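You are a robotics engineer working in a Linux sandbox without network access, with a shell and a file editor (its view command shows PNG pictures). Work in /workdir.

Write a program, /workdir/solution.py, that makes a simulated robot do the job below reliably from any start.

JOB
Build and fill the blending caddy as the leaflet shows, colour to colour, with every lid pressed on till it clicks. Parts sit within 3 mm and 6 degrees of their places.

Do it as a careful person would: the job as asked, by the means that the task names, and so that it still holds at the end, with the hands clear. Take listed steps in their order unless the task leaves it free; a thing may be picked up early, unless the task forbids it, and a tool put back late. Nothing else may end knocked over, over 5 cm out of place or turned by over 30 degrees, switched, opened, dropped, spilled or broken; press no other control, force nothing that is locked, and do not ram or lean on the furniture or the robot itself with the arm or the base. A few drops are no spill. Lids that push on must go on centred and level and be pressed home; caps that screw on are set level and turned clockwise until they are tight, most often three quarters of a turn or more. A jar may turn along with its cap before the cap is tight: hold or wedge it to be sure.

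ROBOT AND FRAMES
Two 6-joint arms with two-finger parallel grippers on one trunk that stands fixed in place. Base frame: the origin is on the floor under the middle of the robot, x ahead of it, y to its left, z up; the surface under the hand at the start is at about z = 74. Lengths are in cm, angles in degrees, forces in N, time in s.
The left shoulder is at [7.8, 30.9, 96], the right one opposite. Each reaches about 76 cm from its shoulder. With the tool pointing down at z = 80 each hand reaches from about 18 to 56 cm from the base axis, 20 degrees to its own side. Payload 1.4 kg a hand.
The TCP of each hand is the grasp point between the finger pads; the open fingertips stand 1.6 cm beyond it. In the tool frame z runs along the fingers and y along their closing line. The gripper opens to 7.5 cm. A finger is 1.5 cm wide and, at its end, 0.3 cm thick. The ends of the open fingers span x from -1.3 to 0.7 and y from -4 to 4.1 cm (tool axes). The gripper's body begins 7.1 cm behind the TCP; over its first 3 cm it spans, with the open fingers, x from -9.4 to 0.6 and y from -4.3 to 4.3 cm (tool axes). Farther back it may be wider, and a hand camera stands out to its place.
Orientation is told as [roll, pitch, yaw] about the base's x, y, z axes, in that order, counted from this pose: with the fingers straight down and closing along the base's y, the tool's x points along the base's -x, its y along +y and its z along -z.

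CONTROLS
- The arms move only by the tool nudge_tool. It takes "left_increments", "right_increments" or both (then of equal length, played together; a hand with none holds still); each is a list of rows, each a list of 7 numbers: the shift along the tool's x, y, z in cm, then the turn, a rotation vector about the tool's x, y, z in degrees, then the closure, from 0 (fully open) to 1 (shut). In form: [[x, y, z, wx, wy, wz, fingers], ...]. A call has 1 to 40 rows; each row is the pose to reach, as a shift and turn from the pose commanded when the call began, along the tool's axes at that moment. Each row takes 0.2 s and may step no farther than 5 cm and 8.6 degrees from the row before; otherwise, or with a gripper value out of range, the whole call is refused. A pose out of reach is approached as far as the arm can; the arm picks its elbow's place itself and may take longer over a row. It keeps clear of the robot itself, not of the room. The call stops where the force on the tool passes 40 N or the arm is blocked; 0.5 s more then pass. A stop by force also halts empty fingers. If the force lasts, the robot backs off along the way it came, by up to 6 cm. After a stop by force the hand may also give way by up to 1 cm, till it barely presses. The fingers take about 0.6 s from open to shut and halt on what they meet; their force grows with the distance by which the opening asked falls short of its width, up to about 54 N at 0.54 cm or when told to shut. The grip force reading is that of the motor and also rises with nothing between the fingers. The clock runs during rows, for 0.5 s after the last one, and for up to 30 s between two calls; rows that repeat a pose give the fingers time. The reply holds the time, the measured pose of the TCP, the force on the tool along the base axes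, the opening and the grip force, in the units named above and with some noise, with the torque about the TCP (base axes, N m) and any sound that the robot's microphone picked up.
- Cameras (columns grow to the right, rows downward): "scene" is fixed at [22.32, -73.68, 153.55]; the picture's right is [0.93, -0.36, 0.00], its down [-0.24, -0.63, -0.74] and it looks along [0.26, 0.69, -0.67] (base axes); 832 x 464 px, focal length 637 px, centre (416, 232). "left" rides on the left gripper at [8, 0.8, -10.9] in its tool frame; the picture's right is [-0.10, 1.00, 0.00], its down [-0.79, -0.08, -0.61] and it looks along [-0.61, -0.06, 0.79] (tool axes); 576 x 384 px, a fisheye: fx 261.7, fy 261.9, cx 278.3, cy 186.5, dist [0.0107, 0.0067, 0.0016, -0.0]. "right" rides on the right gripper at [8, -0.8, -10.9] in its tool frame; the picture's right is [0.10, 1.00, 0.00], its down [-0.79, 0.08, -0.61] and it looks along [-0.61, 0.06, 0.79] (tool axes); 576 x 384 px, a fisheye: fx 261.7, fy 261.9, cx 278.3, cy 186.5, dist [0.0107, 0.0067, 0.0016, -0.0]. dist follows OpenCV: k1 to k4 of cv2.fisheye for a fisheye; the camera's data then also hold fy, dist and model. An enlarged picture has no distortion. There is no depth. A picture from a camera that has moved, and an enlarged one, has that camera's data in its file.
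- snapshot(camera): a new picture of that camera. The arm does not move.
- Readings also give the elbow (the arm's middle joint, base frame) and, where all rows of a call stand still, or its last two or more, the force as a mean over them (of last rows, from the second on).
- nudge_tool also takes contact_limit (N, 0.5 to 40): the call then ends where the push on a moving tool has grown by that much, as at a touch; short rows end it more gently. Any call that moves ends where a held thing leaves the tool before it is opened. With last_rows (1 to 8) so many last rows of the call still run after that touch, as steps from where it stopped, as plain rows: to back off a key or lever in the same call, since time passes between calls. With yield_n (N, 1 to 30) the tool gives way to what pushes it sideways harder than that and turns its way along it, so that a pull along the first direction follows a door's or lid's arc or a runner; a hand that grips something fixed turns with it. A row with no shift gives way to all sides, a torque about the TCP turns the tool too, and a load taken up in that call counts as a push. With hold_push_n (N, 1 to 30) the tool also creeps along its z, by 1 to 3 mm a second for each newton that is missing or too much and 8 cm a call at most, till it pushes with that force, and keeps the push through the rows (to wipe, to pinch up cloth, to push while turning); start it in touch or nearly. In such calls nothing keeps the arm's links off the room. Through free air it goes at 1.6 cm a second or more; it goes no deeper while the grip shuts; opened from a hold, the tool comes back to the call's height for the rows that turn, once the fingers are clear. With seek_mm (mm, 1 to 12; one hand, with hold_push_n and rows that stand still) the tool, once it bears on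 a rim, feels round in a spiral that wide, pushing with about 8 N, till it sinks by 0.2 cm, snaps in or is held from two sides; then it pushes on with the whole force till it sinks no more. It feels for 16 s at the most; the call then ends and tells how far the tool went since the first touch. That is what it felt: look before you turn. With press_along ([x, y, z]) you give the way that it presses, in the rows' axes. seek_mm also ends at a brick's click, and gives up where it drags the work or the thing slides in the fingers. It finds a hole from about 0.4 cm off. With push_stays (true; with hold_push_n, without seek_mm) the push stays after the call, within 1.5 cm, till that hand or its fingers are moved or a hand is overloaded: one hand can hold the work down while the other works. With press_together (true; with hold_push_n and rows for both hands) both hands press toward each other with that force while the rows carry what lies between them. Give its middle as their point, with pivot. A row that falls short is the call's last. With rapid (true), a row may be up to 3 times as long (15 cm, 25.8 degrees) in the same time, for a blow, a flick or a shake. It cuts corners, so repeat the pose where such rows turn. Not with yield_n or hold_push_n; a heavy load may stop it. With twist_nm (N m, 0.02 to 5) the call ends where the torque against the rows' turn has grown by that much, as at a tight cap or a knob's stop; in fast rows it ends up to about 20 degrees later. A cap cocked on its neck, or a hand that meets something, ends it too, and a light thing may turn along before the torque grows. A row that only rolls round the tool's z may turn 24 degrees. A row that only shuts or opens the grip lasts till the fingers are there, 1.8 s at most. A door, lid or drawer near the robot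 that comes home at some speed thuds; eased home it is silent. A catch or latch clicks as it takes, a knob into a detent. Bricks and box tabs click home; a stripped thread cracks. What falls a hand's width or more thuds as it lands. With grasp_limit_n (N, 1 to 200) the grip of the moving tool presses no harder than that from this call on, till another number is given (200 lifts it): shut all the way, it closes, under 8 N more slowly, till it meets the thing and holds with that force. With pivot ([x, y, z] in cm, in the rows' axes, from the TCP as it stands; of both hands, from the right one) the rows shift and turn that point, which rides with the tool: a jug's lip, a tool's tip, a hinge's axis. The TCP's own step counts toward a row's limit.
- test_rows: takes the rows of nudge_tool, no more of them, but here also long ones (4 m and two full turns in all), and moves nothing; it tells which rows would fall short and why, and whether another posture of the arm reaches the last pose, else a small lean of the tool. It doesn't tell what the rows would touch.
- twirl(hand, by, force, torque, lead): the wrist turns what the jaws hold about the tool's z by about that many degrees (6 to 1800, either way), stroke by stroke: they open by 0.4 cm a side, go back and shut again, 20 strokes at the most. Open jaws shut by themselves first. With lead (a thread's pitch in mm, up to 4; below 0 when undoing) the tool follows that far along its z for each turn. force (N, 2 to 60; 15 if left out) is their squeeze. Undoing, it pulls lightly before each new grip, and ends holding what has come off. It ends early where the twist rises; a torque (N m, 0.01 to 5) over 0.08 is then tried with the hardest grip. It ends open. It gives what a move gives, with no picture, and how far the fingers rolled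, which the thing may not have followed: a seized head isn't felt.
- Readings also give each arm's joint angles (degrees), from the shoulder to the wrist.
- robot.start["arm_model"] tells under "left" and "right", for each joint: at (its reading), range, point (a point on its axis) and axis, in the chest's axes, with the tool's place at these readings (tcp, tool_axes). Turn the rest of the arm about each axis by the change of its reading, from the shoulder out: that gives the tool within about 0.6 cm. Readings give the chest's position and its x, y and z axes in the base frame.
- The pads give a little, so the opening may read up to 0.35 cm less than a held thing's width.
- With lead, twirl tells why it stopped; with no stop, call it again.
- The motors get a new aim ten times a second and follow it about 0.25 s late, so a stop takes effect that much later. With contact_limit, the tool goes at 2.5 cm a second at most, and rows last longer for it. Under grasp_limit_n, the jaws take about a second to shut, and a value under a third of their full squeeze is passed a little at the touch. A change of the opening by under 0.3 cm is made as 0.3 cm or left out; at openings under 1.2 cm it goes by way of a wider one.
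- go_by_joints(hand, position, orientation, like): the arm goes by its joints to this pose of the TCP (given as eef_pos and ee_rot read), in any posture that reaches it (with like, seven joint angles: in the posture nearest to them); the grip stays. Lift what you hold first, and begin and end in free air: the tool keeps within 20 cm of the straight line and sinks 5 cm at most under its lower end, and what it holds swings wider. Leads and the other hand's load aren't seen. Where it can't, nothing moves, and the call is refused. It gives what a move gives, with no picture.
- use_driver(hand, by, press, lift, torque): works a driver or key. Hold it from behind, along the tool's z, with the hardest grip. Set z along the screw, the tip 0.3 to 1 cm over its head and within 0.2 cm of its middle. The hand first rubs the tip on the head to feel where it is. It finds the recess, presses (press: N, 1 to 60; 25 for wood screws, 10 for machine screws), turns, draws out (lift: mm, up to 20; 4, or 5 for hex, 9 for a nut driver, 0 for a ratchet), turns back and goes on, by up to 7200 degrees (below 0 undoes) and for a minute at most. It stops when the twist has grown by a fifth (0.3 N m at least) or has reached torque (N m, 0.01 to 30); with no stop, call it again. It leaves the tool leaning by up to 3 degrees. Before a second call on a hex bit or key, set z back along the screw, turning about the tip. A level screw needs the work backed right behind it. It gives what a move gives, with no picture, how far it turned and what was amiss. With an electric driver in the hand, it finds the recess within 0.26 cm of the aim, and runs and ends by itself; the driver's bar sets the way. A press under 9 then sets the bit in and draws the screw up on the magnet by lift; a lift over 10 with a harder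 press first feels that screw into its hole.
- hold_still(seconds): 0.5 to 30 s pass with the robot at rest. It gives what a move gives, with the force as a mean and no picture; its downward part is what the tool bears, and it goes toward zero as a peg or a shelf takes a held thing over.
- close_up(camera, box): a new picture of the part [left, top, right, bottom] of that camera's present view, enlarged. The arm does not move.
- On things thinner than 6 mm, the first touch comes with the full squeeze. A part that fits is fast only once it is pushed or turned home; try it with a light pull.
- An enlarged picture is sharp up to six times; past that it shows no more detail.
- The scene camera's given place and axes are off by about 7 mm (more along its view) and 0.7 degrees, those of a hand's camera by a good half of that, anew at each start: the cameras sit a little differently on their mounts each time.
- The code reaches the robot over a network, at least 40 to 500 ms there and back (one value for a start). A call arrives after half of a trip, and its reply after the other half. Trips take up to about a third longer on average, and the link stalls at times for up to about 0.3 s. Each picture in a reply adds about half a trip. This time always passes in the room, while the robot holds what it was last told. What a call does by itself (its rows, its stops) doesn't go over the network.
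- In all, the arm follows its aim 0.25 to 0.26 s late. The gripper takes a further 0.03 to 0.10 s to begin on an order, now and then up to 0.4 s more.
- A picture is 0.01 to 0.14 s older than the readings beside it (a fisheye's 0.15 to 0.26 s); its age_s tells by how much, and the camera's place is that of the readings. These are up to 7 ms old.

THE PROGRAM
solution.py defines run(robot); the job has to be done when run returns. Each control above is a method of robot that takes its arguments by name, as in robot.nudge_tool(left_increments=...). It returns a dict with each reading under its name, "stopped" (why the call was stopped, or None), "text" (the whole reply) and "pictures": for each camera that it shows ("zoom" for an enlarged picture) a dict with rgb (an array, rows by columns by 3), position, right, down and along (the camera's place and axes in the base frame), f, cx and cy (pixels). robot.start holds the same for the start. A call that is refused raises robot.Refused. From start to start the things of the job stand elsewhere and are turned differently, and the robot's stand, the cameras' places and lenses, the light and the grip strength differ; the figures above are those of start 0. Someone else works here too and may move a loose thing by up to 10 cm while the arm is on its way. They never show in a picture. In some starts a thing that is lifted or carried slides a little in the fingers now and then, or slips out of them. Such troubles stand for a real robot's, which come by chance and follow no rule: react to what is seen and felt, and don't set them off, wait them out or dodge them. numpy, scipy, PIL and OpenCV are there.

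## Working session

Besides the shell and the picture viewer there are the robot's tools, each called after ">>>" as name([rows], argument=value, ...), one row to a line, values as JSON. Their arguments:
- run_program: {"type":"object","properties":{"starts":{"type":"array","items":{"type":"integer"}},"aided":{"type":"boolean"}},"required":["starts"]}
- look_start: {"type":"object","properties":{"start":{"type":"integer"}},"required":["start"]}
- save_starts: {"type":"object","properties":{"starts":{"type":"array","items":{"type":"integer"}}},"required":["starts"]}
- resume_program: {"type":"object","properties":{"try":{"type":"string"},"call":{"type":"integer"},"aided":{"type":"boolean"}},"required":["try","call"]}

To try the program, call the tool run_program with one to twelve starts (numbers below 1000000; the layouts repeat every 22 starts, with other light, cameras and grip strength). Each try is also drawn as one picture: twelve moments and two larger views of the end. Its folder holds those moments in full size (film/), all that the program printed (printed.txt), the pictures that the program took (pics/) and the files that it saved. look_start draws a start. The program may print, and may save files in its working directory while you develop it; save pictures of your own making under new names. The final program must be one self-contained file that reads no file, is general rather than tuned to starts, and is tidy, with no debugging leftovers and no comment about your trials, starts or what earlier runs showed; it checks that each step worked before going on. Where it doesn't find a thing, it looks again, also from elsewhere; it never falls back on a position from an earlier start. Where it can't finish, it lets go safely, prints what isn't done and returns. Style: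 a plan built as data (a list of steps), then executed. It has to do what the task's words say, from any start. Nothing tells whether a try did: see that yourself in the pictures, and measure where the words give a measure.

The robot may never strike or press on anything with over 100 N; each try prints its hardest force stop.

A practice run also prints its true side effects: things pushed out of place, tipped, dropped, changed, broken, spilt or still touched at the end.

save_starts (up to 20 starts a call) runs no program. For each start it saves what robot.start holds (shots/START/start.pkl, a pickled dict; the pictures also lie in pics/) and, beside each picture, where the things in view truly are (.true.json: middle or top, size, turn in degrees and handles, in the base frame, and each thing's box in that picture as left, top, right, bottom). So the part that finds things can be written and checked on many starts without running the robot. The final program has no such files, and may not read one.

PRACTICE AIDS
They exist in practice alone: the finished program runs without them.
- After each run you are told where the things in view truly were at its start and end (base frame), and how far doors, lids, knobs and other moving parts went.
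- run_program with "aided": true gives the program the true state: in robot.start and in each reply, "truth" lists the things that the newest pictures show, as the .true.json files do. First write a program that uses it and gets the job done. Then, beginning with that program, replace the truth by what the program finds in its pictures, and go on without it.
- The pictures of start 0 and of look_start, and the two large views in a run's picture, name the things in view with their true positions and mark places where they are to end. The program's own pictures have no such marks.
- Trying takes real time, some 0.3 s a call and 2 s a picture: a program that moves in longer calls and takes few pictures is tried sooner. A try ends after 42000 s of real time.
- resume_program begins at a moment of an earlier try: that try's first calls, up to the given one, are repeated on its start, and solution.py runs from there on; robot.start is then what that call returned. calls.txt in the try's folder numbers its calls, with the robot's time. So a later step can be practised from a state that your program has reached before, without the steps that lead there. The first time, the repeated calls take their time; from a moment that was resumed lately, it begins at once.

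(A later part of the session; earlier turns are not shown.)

View /workdir/dev/mont0.png

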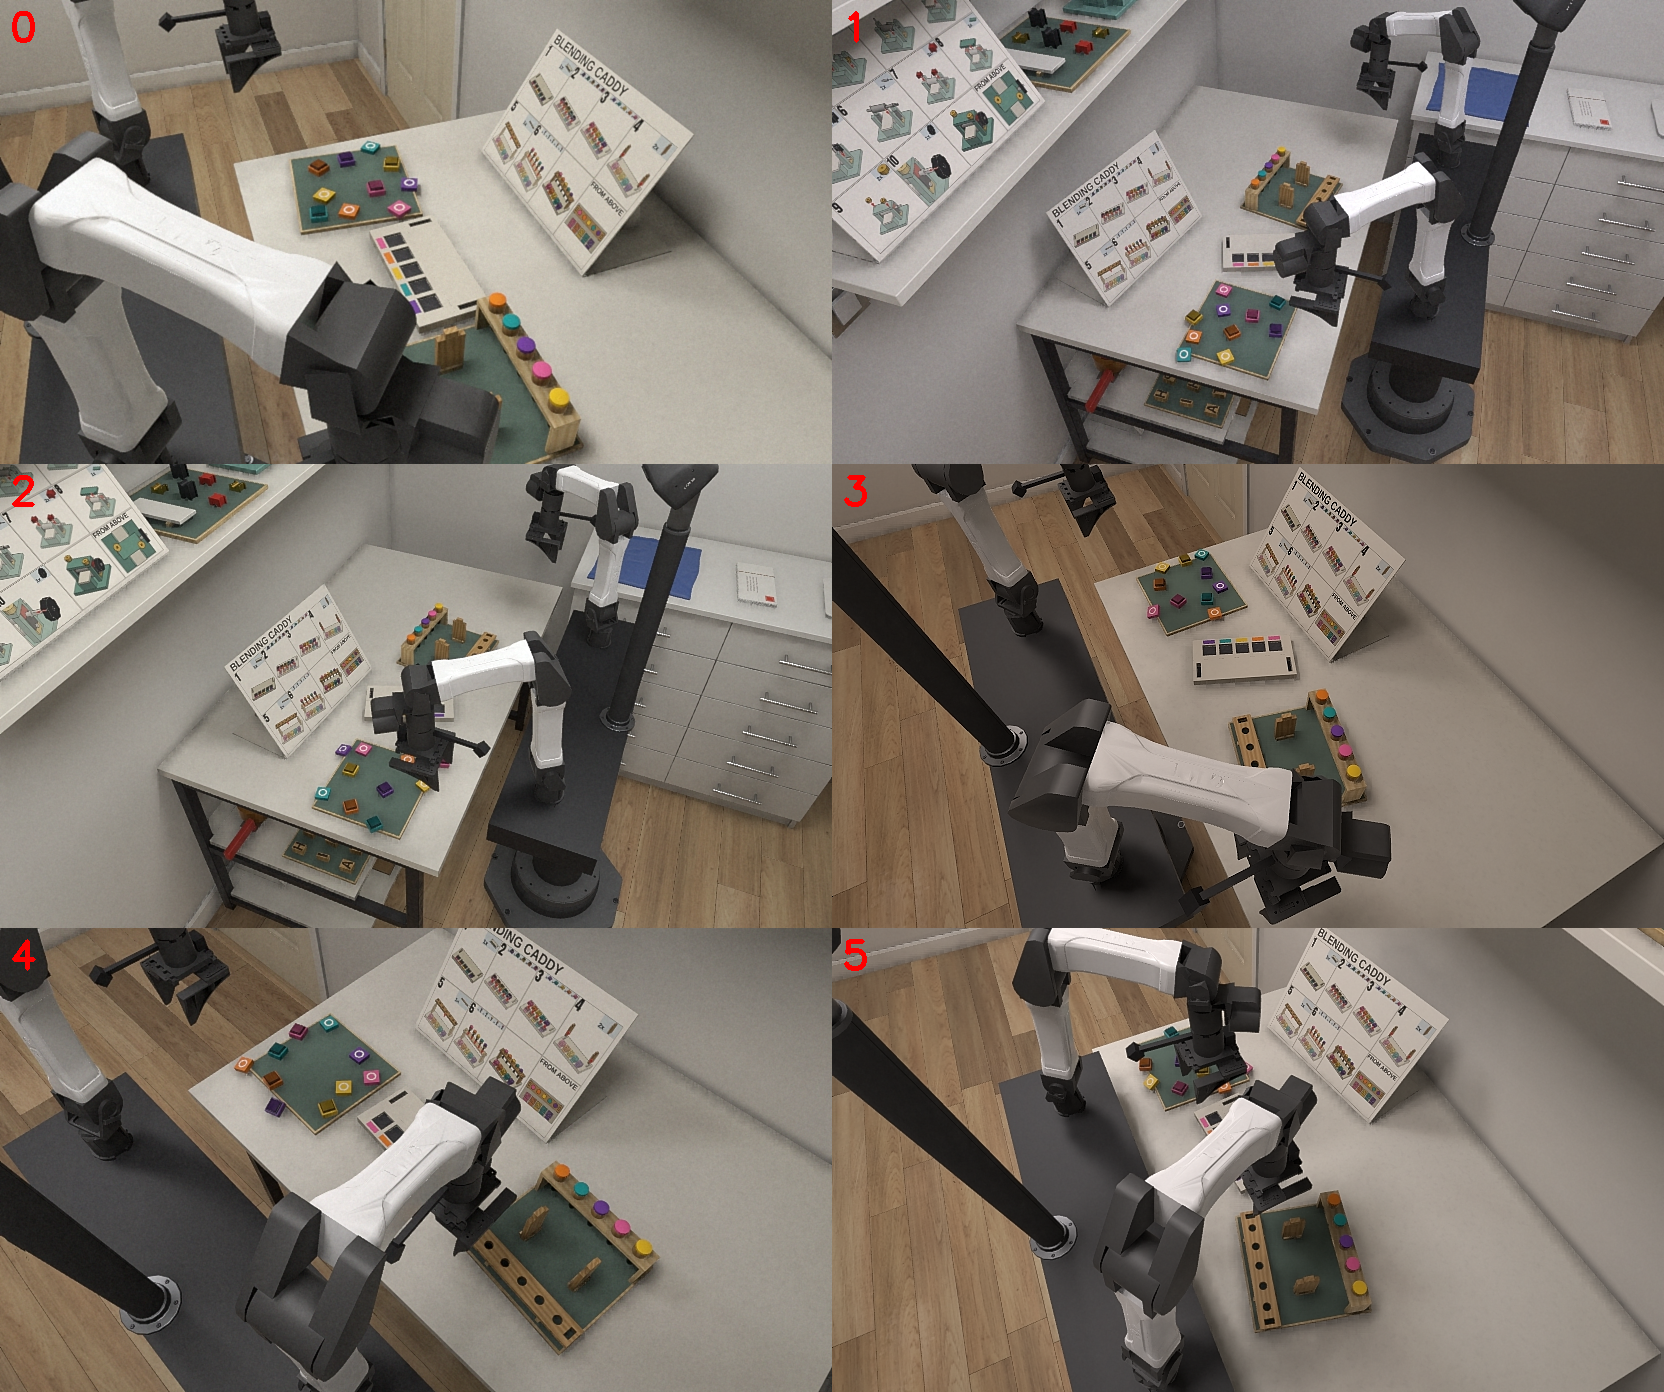

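View /workdir/dev/mont1.png

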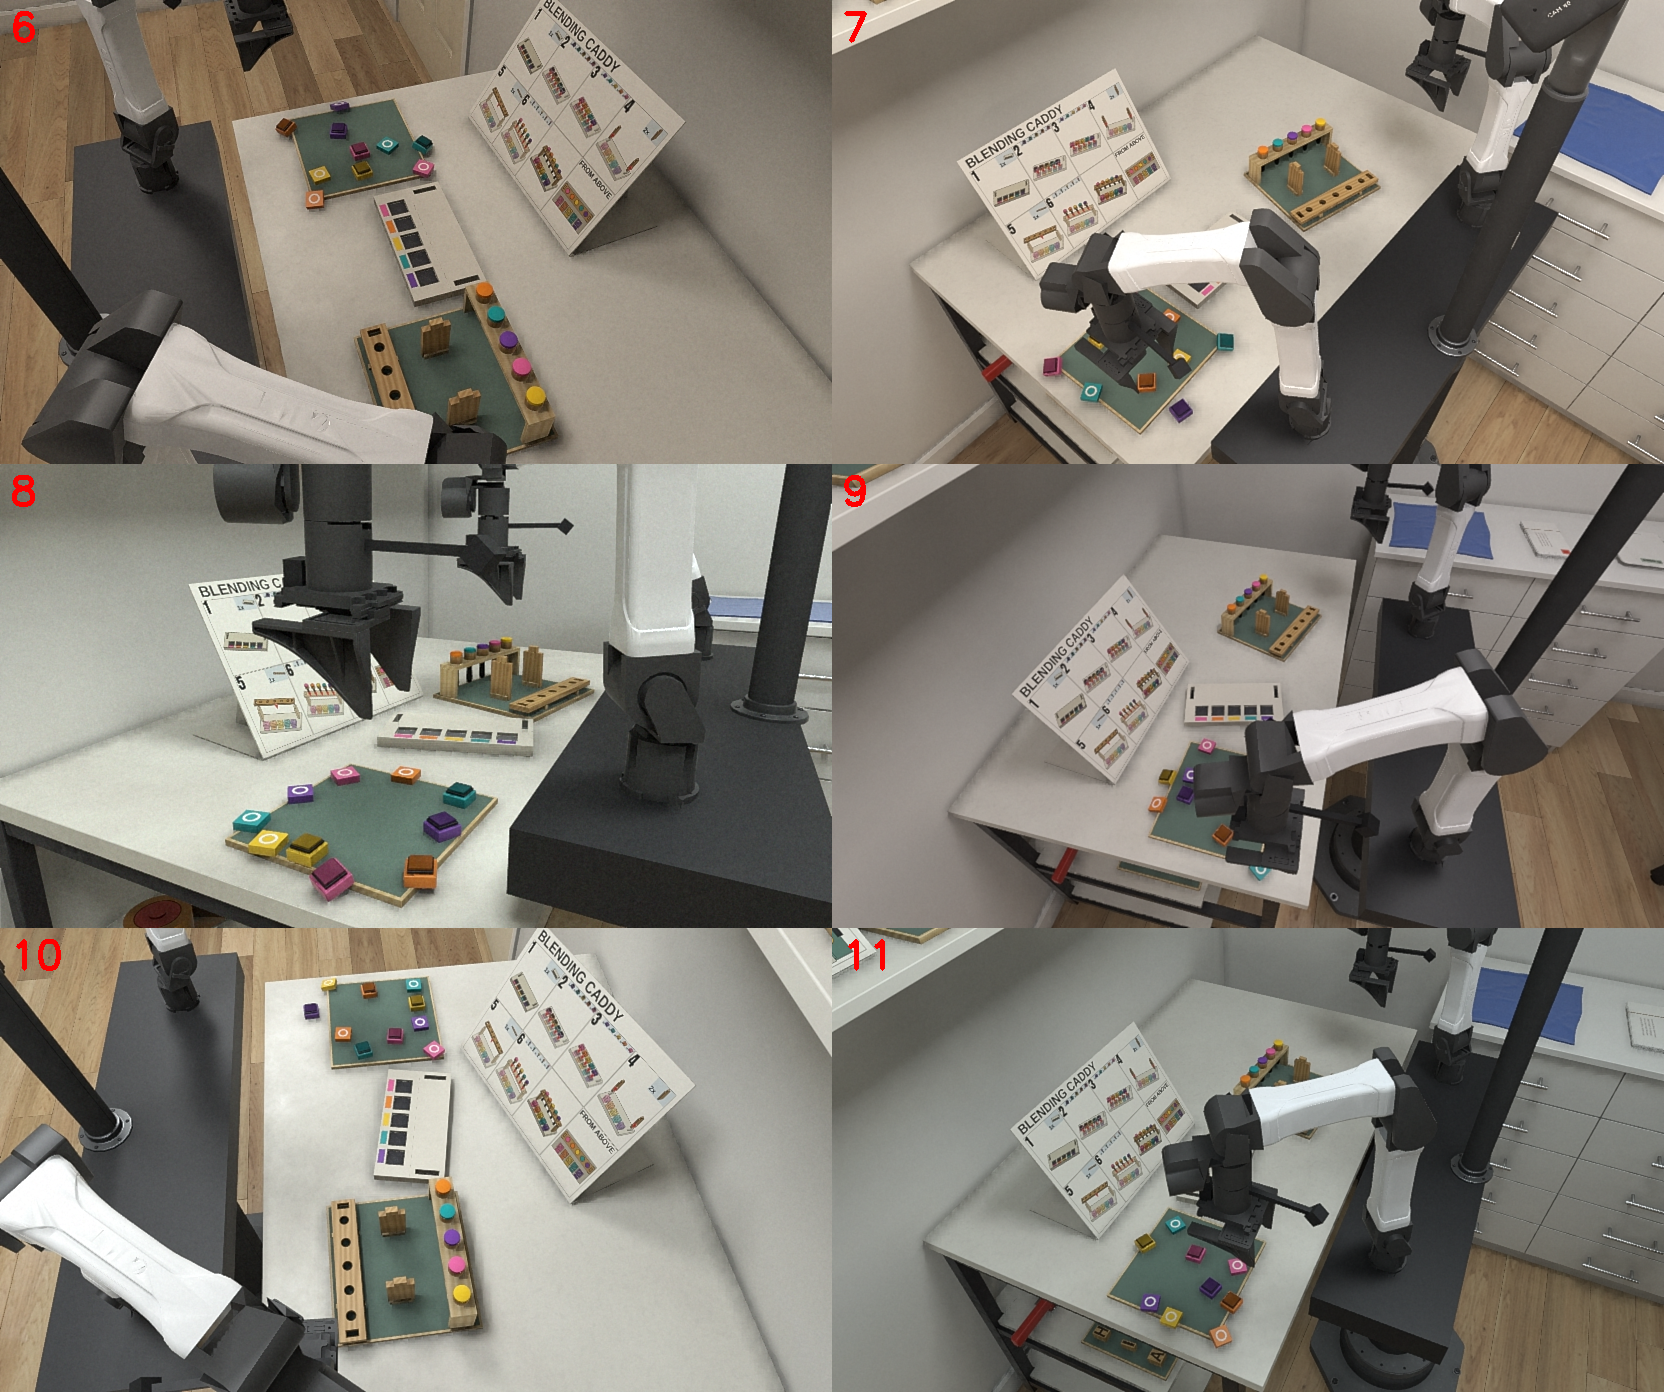

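View /workdir/dev/mont2.png

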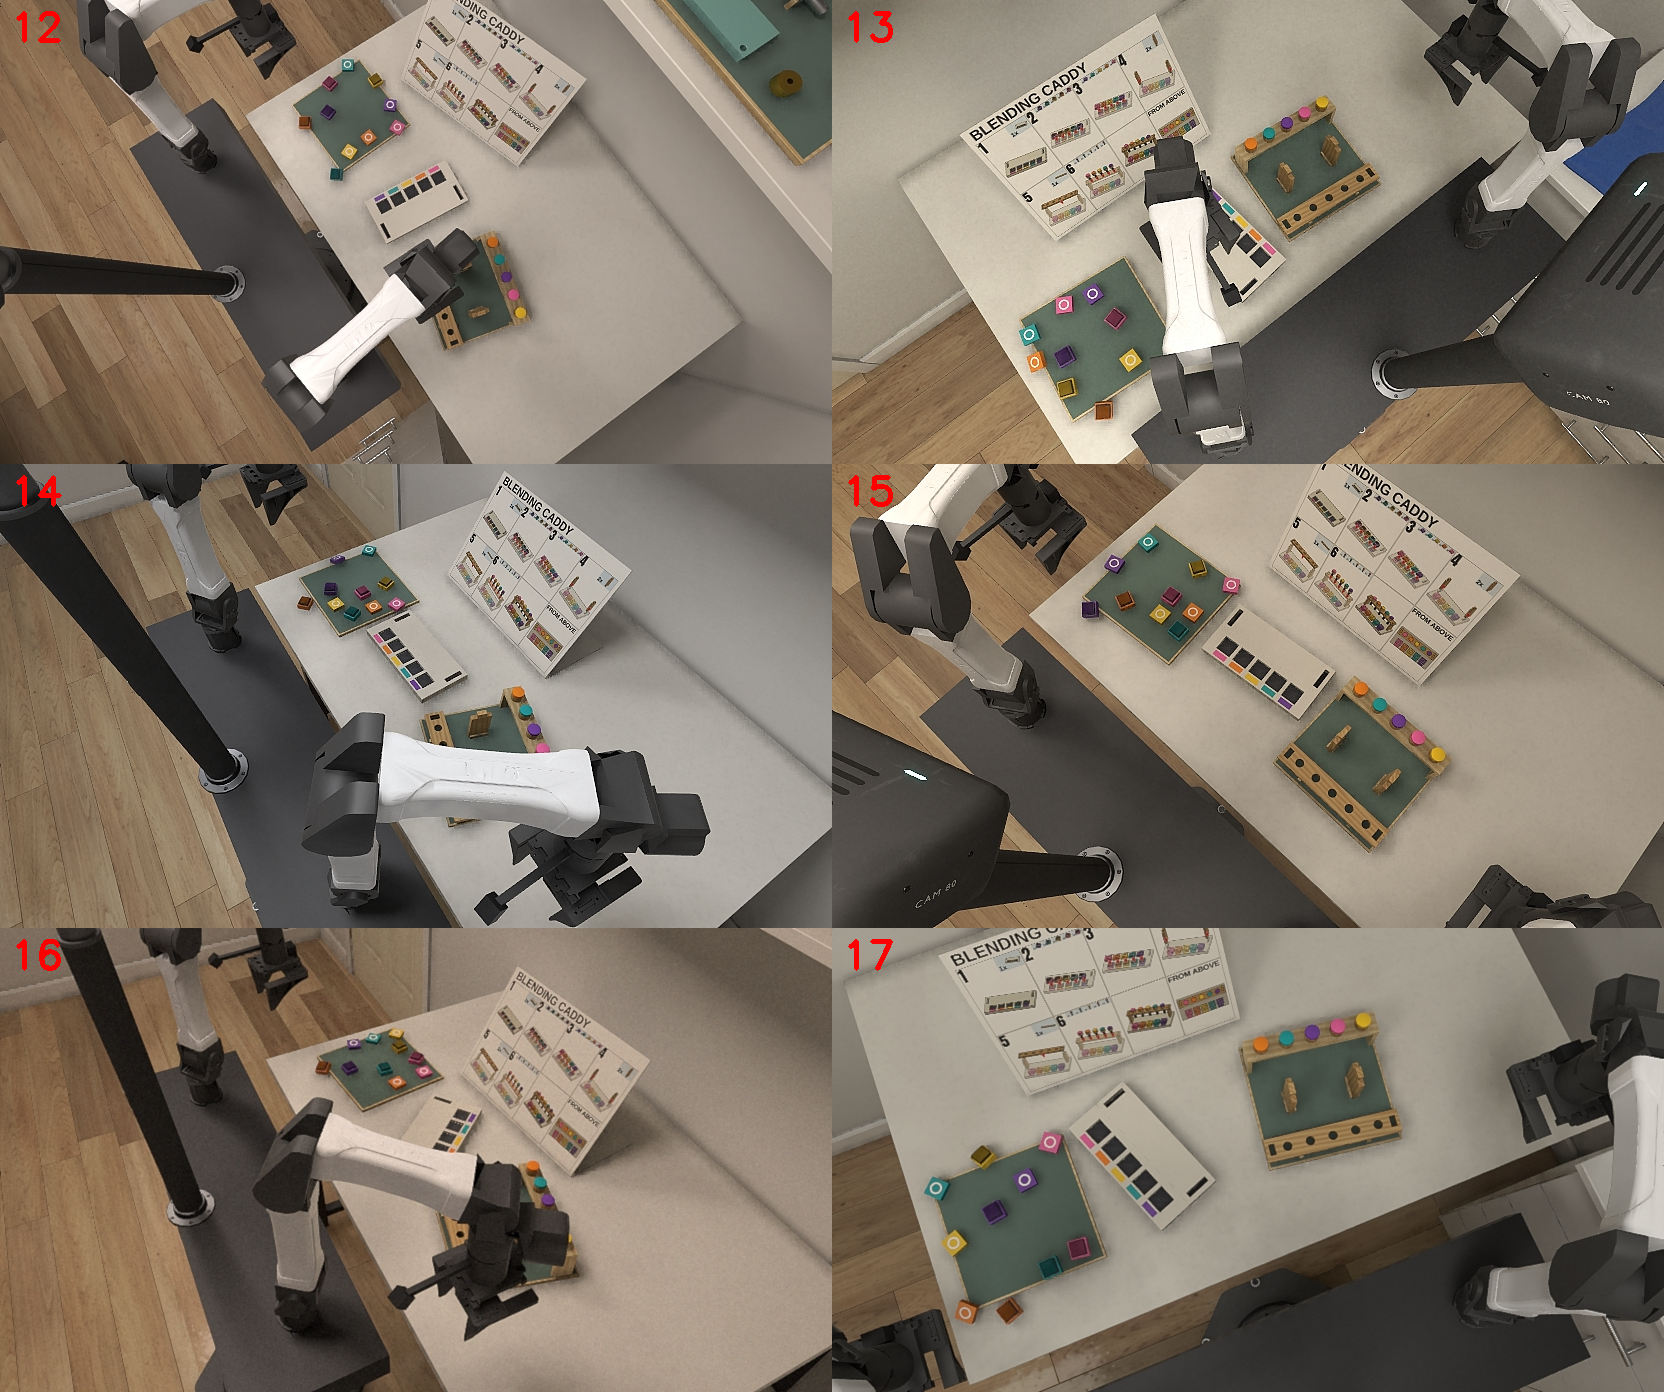

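```bash
cd /workdir; cat > solution.py <<'EOF'
def run(robot):
    for y in (0,70,140):
        for x in (430,520,600):
            r = robot.close_up(camera='scene', box=[x,y,x+138,y+77])
    for box in ([430,210,640,400],[440,270,560,350],[490,210,630,310],[360,140,510,260]):
        r = robot.close_up(camera='scene', box=box)
EOF
```

```text
(no output)
```

>>> run_program(starts=[15], aided=true)

```text
start 15: the program ran to its end; ended at 5 s after 13 calls; force stops 0; side effects: none; picture: runs/003_start15/film.png
truly, at the start (base frame, cm): caddy base middle [46.4, 6.8, 75.0], turned -85.0 degrees; pink ink cube middle [43.1, 31.8, 75.9], turned -82.0 degrees; pink mini blender middle [51.4, -25.6, 80.0], turned -91.0 degrees; orange ink cube middle [35.6, 38.3, 75.9], turned 68.0 degrees; orange mini blender middle [51.6, -11.8, 80.0], turned -91.0 degrees; yellow ink cube middle [51.8, 32.4, 75.9], turned -30.0 degrees; yellow mini blender middle [51.3, -30.2, 80.0], turned -91.0 degrees; teal ink cube middle [38.4, 25.1, 75.9], turned 4.0 degrees; teal mini blender middle [51.5, -16.4, 80.0], turned -91.0 degrees; purple ink cube middle [29.1, 42.5, 75.6], turned 46.0 degrees; purple mini blender middle [51.4, -21.0, 80.0], turned -91.0 degrees; wooden upright middle [42.6, -14.8, 79.3], turned -91.0 degrees; wooden upright middle [42.3, -26.8, 79.3], turned -91.0 degrees; tool rail middle [34.1, -20.6, 76.2], turned -91.0 degrees; pink lid middle [53.9, 24.3, 75.4], turned -147.0 degrees; orange lid middle [43.5, 25.8, 75.4], turned -83.0 degrees
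truly, at the end (base frame, cm): caddy base middle [46.4, 6.8, 75.0], turned -85.0 degrees; pink ink cube middle [43.1, 31.8, 75.9], turned -82.0 degrees; pink mini blender middle [51.4, -25.6, 80.0], turned -91.0 degrees; orange ink cube middle [35.6, 38.3, 75.9], turned 68.0 degrees; orange mini blender middle [51.6, -11.8, 80.0], turned -91.0 degrees; yellow ink cube middle [51.8, 32.4, 75.9], turned -30.0 degrees; yellow mini blender middle [51.3, -30.2, 80.0], turned -91.0 degrees; teal ink cube middle [38.4, 25.1, 75.9], turned 4.0 degrees; teal mini blender middle [51.5, -16.4, 80.0], turned -91.0 degrees; purple ink cube middle [29.1, 42.5, 75.6], turned 46.0 degrees; purple mini blender middle [51.4, -21.0, 80.0], turned -91.0 degrees; wooden upright middle [42.6, -14.8, 79.3], turned -91.0 degrees; wooden upright middle [42.3, -26.8, 79.3], turned -91.0 degrees; tool rail middle [34.1, -20.6, 76.2], turned -91.0 degrees; pink lid middle [53.9, 24.3, 75.4], turned -147.0 degrees; orange lid middle [43.5, 25.8, 75.4], turned -83.0 degrees
```

```bash
cd /workdir; cat > dev/leaf.py <<'EOF'
import json, numpy as np, cv2
d='runs/003_start15/pics/'
sc=json.load(open(d+'000_scene.json'))
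def ray(c,u,v): return np.array(c['along'])+np.array(c['right'])*(u-c['cx'])/c['f']+np.array(c['down'])*(v-c['cy'])/c['f']
# leaflet corners in the scene picture (TL,TR,BR,BL)
src=np.float32([[503,-24],[689,112],[590,220],[437,105]])
W,H=2000,1400
dst=np.float32([[0,0],[W,0],[W,H],[0,H]])
Hm=cv2.getPerspectiveTransform(dst,src)
uu,vv=np.meshgrid(np.arange(W),np.arange(H))
p=np.stack([uu,vv,np.ones_like(uu)],-1)@Hm.T; p=p[...,:2]/p[...,2:]
R=np.array(sc['along'])+np.array(sc['right'])*((p[...,0:1]-sc['cx'])/sc['f'])+np.array(sc['down'])*((p[...,1:2]-sc['cy'])/sc['f'])
out=np.zeros((H,W,3),np.uint8)
for i in range(1,10):
    c=json.load(open(d+f'{i:03d}_zoom.json')); im=cv2.imread(d+f'{i:03d}_zoom.png')
    if i==1: print(c,im.shape)
    z=R@np.array(c['along']); u=(R@np.array(c['right']))/z*c['f']+c['cx']; v=(R@np.array(c['down']))/z*c['f']+c['cy']
    ok=(u>1)&(v>1)&(u<im.shape[1]-2)&(v<im.shape[0]-2)
    w=cv2.remap(im,u.astype('f4'),v.astype('f4'),cv2.INTER_CUBIC)
    out[ok]=w[ok]
cv2.imwrite('dev/leaflet.png',out)
EOF
python3 dev/leaf.py
```

```text
{'position': [11.82, -16.84, 181.69], 'right': [0.6771, -0.7359, 0.0], 'down': [-0.704, -0.6477, -0.2913], 'along': [0.2144, 0.1973, -0.9566], 'f': 3289.2, 'cx': -84.2, 'cy': 1398.0, 'age_s': 0.127} (464, 832, 3)
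```

View /workdir/dev/leaflet.png

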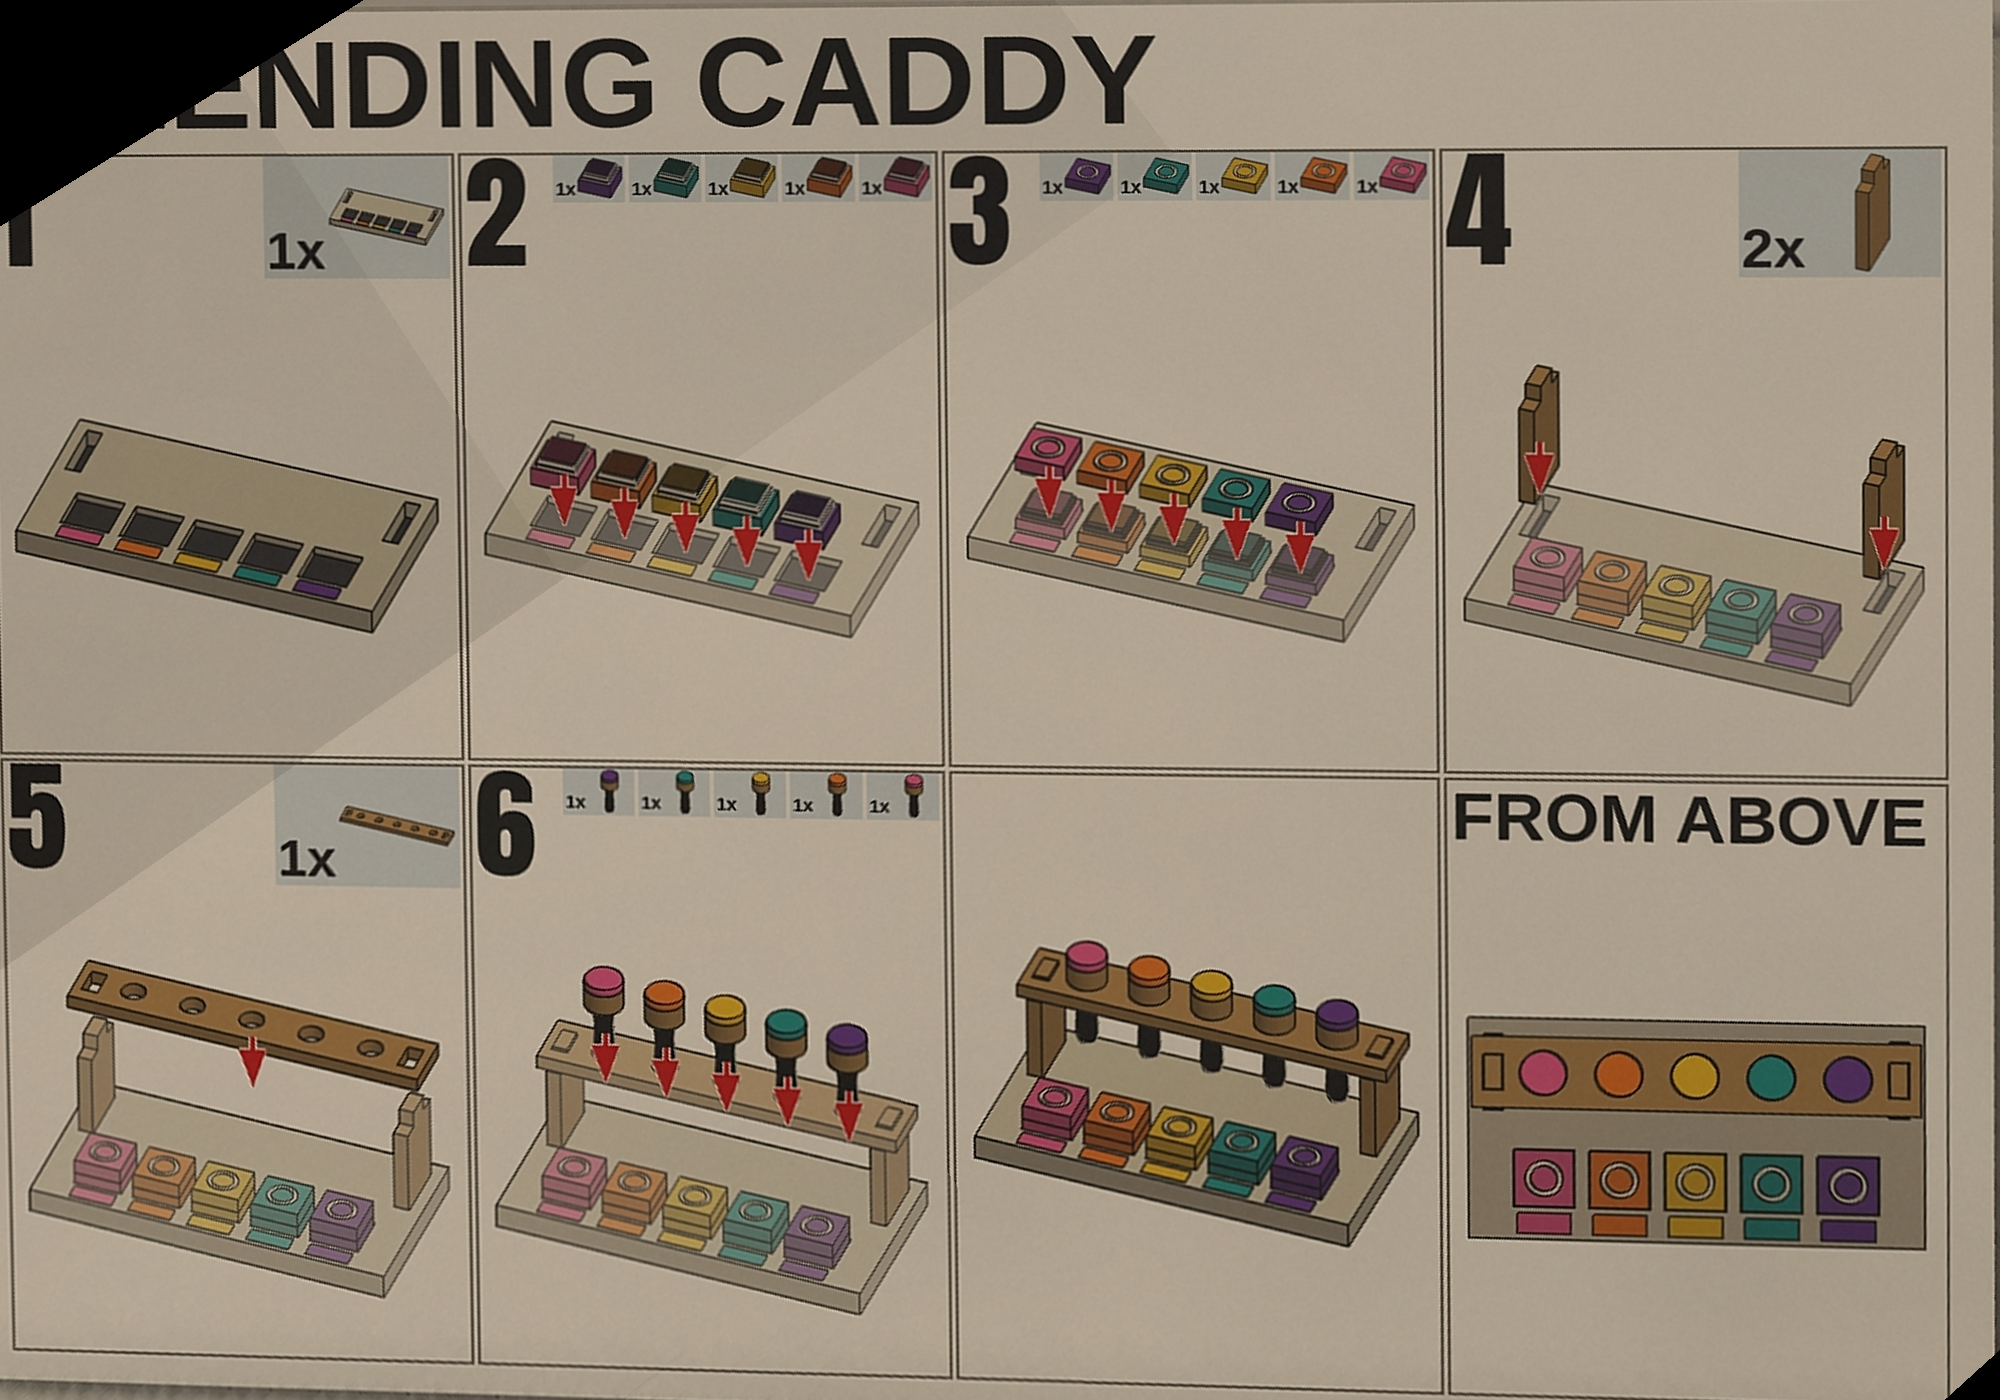

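View /workdir/runs/003_start15/pics/010_zoom.png

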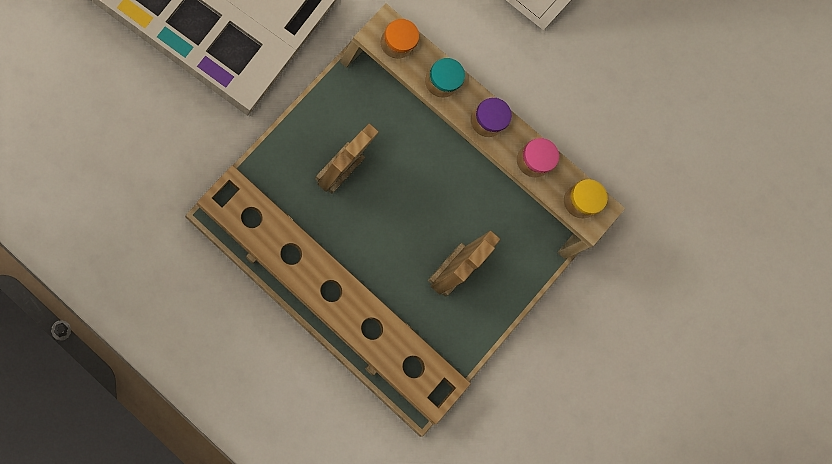

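View /workdir/runs/003_start15/pics/011_zoom.png

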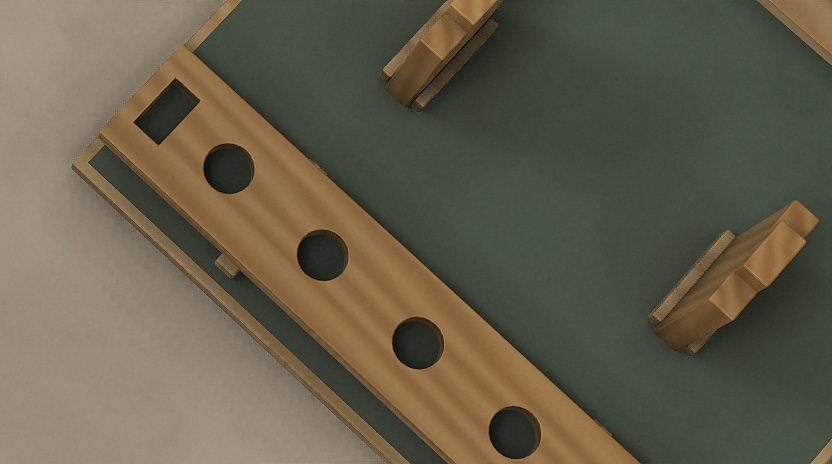

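View /workdir/runs/003_start15/pics/013_zoom.png

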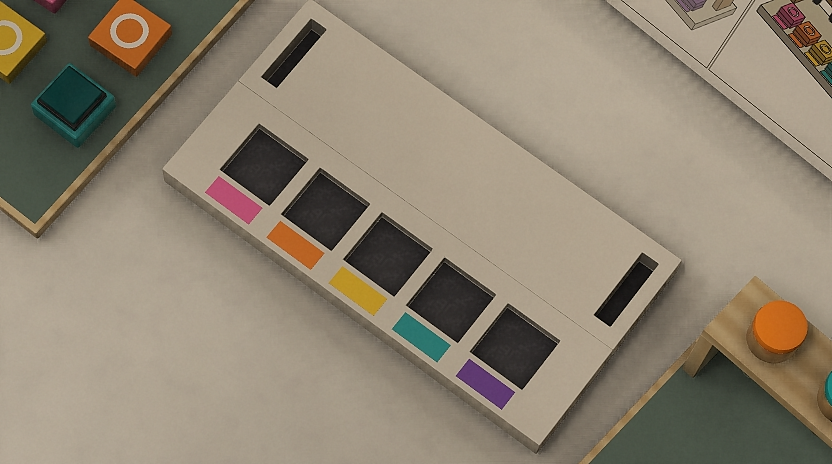

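```bash
cd /workdir; cat > solution.py <<'EOF'
def run(robot):
    for box in ([425,160,600,262],[430,165,568,242],[480,185,618,262],[370,235,545,300],[220,290,500,450],[220,330,358,407],[380,300,518,377],[240,60,480,270],[420,0,600,150]):
        r = robot.close_up(camera='scene', box=box)
    r = robot.snapshot(camera='left')
    r = robot.close_up(camera='left', box=[130,100,430,300])
    print(r['text'], {k:v for k,v in r['pictures']['zoom'].items() if k!='rgb'}, r.keys())
    r = robot.close_up(camera='left', box=[0,0,576,384])
    print(r['text'], {k:v for k,v in r['pictures']['zoom'].items() if k!='rgb'}, r.keys())
EOF
```

```text
(no output)
```

>>> run_program(starts=[8], aided=true)

```text
start 8: the program ran to its end; ended at 2 s after 12 calls; force stops 0; side effects: none; picture: runs/004_start8/film.png
truly, at the start (base frame, cm): caddy base middle [39.8, -1.9, 75.0], turned -164.0 degrees; pink ink cube middle [34.7, 43.4, 75.7], turned -24.0 degrees; pink mini blender middle [45.8, -36.7, 80.0], turned -105.0 degrees; orange ink cube middle [26.9, 38.7, 75.9], turned -66.0 degrees; orange mini blender middle [49.4, -23.3, 80.0], turned -105.0 degrees; yellow ink cube middle [39.8, 40.5, 75.9], turned 89.0 degrees; yellow mini blender middle [44.6, -41.1, 80.0], turned -105.0 degrees; teal ink cube middle [29.9, 21.1, 75.9], turned -96.0 degrees; teal mini blender middle [48.2, -27.8, 80.0], turned -105.0 degrees; purple ink cube middle [28.6, 29.5, 75.9], turned 149.0 degrees; purple mini blender middle [47.0, -32.2, 80.0], turned -105.0 degrees; wooden upright middle [39.9, -24.1, 79.3], turned -105.0 degrees; wooden upright middle [36.7, -35.7, 79.3], turned -105.0 degrees; tool rail middle [30.3, -27.7, 76.2], turned -105.0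 degrees; pink lid middle [47.1, 22.0, 75.4], turned -128.0 degrees; orange lid middle [39.4, 18.1, 75.4], turned 4.0 degrees
truly, at the end (base frame, cm): caddy base middle [39.8, -1.9, 75.0], turned -164.0 degrees; pink ink cube middle [34.7, 43.4, 75.7], turned -24.0 degrees; pink mini blender middle [45.8, -36.7, 80.0], turned -105.0 degrees; orange ink cube middle [26.9, 38.7, 75.9], turned -66.0 degrees; orange mini blender middle [49.4, -23.3, 80.0], turned -105.0 degrees; yellow ink cube middle [39.8, 40.5, 75.9], turned 89.0 degrees; yellow mini blender middle [44.6, -41.1, 80.0], turned -105.0 degrees; teal ink cube middle [29.9, 21.1, 75.9], turned -96.0 degrees; teal mini blender middle [48.2, -27.8, 80.0], turned -105.0 degrees; purple ink cube middle [28.6, 29.5, 75.9], turned 149.0 degrees; purple mini blender middle [47.0, -32.2, 80.0], turned -105.0 degrees; wooden upright middle [39.9, -24.1, 79.3], turned -105.0 degrees; wooden upright middle [36.7, -35.7, 79.3], turned -105.0 degrees; tool rail middle [30.3, -27.7, 76.2], turned -105.0 degrees; pink lid middle [47.1, 22.0, 75.4], turned -128.0 degrees; orange lid middle [39.4, 18.1, 75.4], turned 4.0 degrees
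1.59 times; it has an f, cx and cy of its own {'position': array([ 20.6 ,  42.57, 107.17]), 'right': array([0.0871, 0.9962, 0.0019]), 'down': array([ 0.7949, -0.0707,  0.6027]), 'along': array([ 0.6004, -0.051 , -0.798 ]), 'f': 417.4, 'cx': 283.7, 'cy': 259.3, 'age_s': 0.197} dict_keys(['stopped', 'text', '1.59 times; it has an f, cx and cy of its own', 'truth', 'pictures'])
0.51 times; it has an f, cx and cy of its own {'position': array([ 20.6 ,  42.57, 107.17]), 'right': array([0.0871, 0.9962, 0.0019]), 'down': array([ 0.7949, -0.0707,  0.6027]), 'along': array([ 0.6004, -0.051 , -0.798 ]), 'f': 134.3, 'cx': 287.8, 'cy': 287.8, 'age_s': 0.211} dict_keys(['stopped', 'text', '0.51 times; it has an f, cx and cy of its own', 'truth', 'pictures'])
```

```bash
cd /workdir; cat > dev/tile.py <<'EOF'
import sys, cv2, numpy as np
out=sys.argv[1]; n=int(sys.argv[2]); fs=sys.argv[3:]
ims=[cv2.imread(f) for f in fs]
h=max(i.shape[0] for i in ims); w=max(i.shape[1] for i in ims)
rows=(len(ims)+n-1)//n
M=np.zeros((rows*h,n*w,3),np.uint8)
for k,(im,f) in enumerate(zip(ims,fs)):
    r,c=divmod(k,n); M[r*h:r*h+im.shape[0],c*w:c*w+im.shape[1]]=im
    cv2.putText(M,f.split('/')[-1][:-4],(c*w+4,r*h+16),0,0.55,(0,255,255),1)
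cv2.imwrite(out,M)
EOF
ls runs/004_start8/pics; cd runs/004_start8/pics; python3 /workdir/dev/tile.py /workdir/dev/t.png 2 001_zoom.png 002_zoom.png 003_zoom.png 004_zoom.png 006_zoom.png 008_zoom.png; python3 /workdir/dev/tile.py /workdir/dev/t2.png 3 010_left.png 011_zoom.png 012_zoom.png
```

```text
000_left.json
000_left.png
000_right.json
000_right.png
000_scene.json
000_scene.png
001_zoom.json
001_zoom.png
002_zoom.json
002_zoom.png
003_zoom.json
003_zoom.png
004_zoom.json
004_zoom.png
005_zoom.json
005_zoom.png
006_zoom.json
006_zoom.png
007_zoom.json
007_zoom.png
008_zoom.json
008_zoom.png
009_zoom.json
009_zoom.png
010_left.json
010_left.png
011_zoom.json
011_zoom.png
012_zoom.json
012_zoom.png
```

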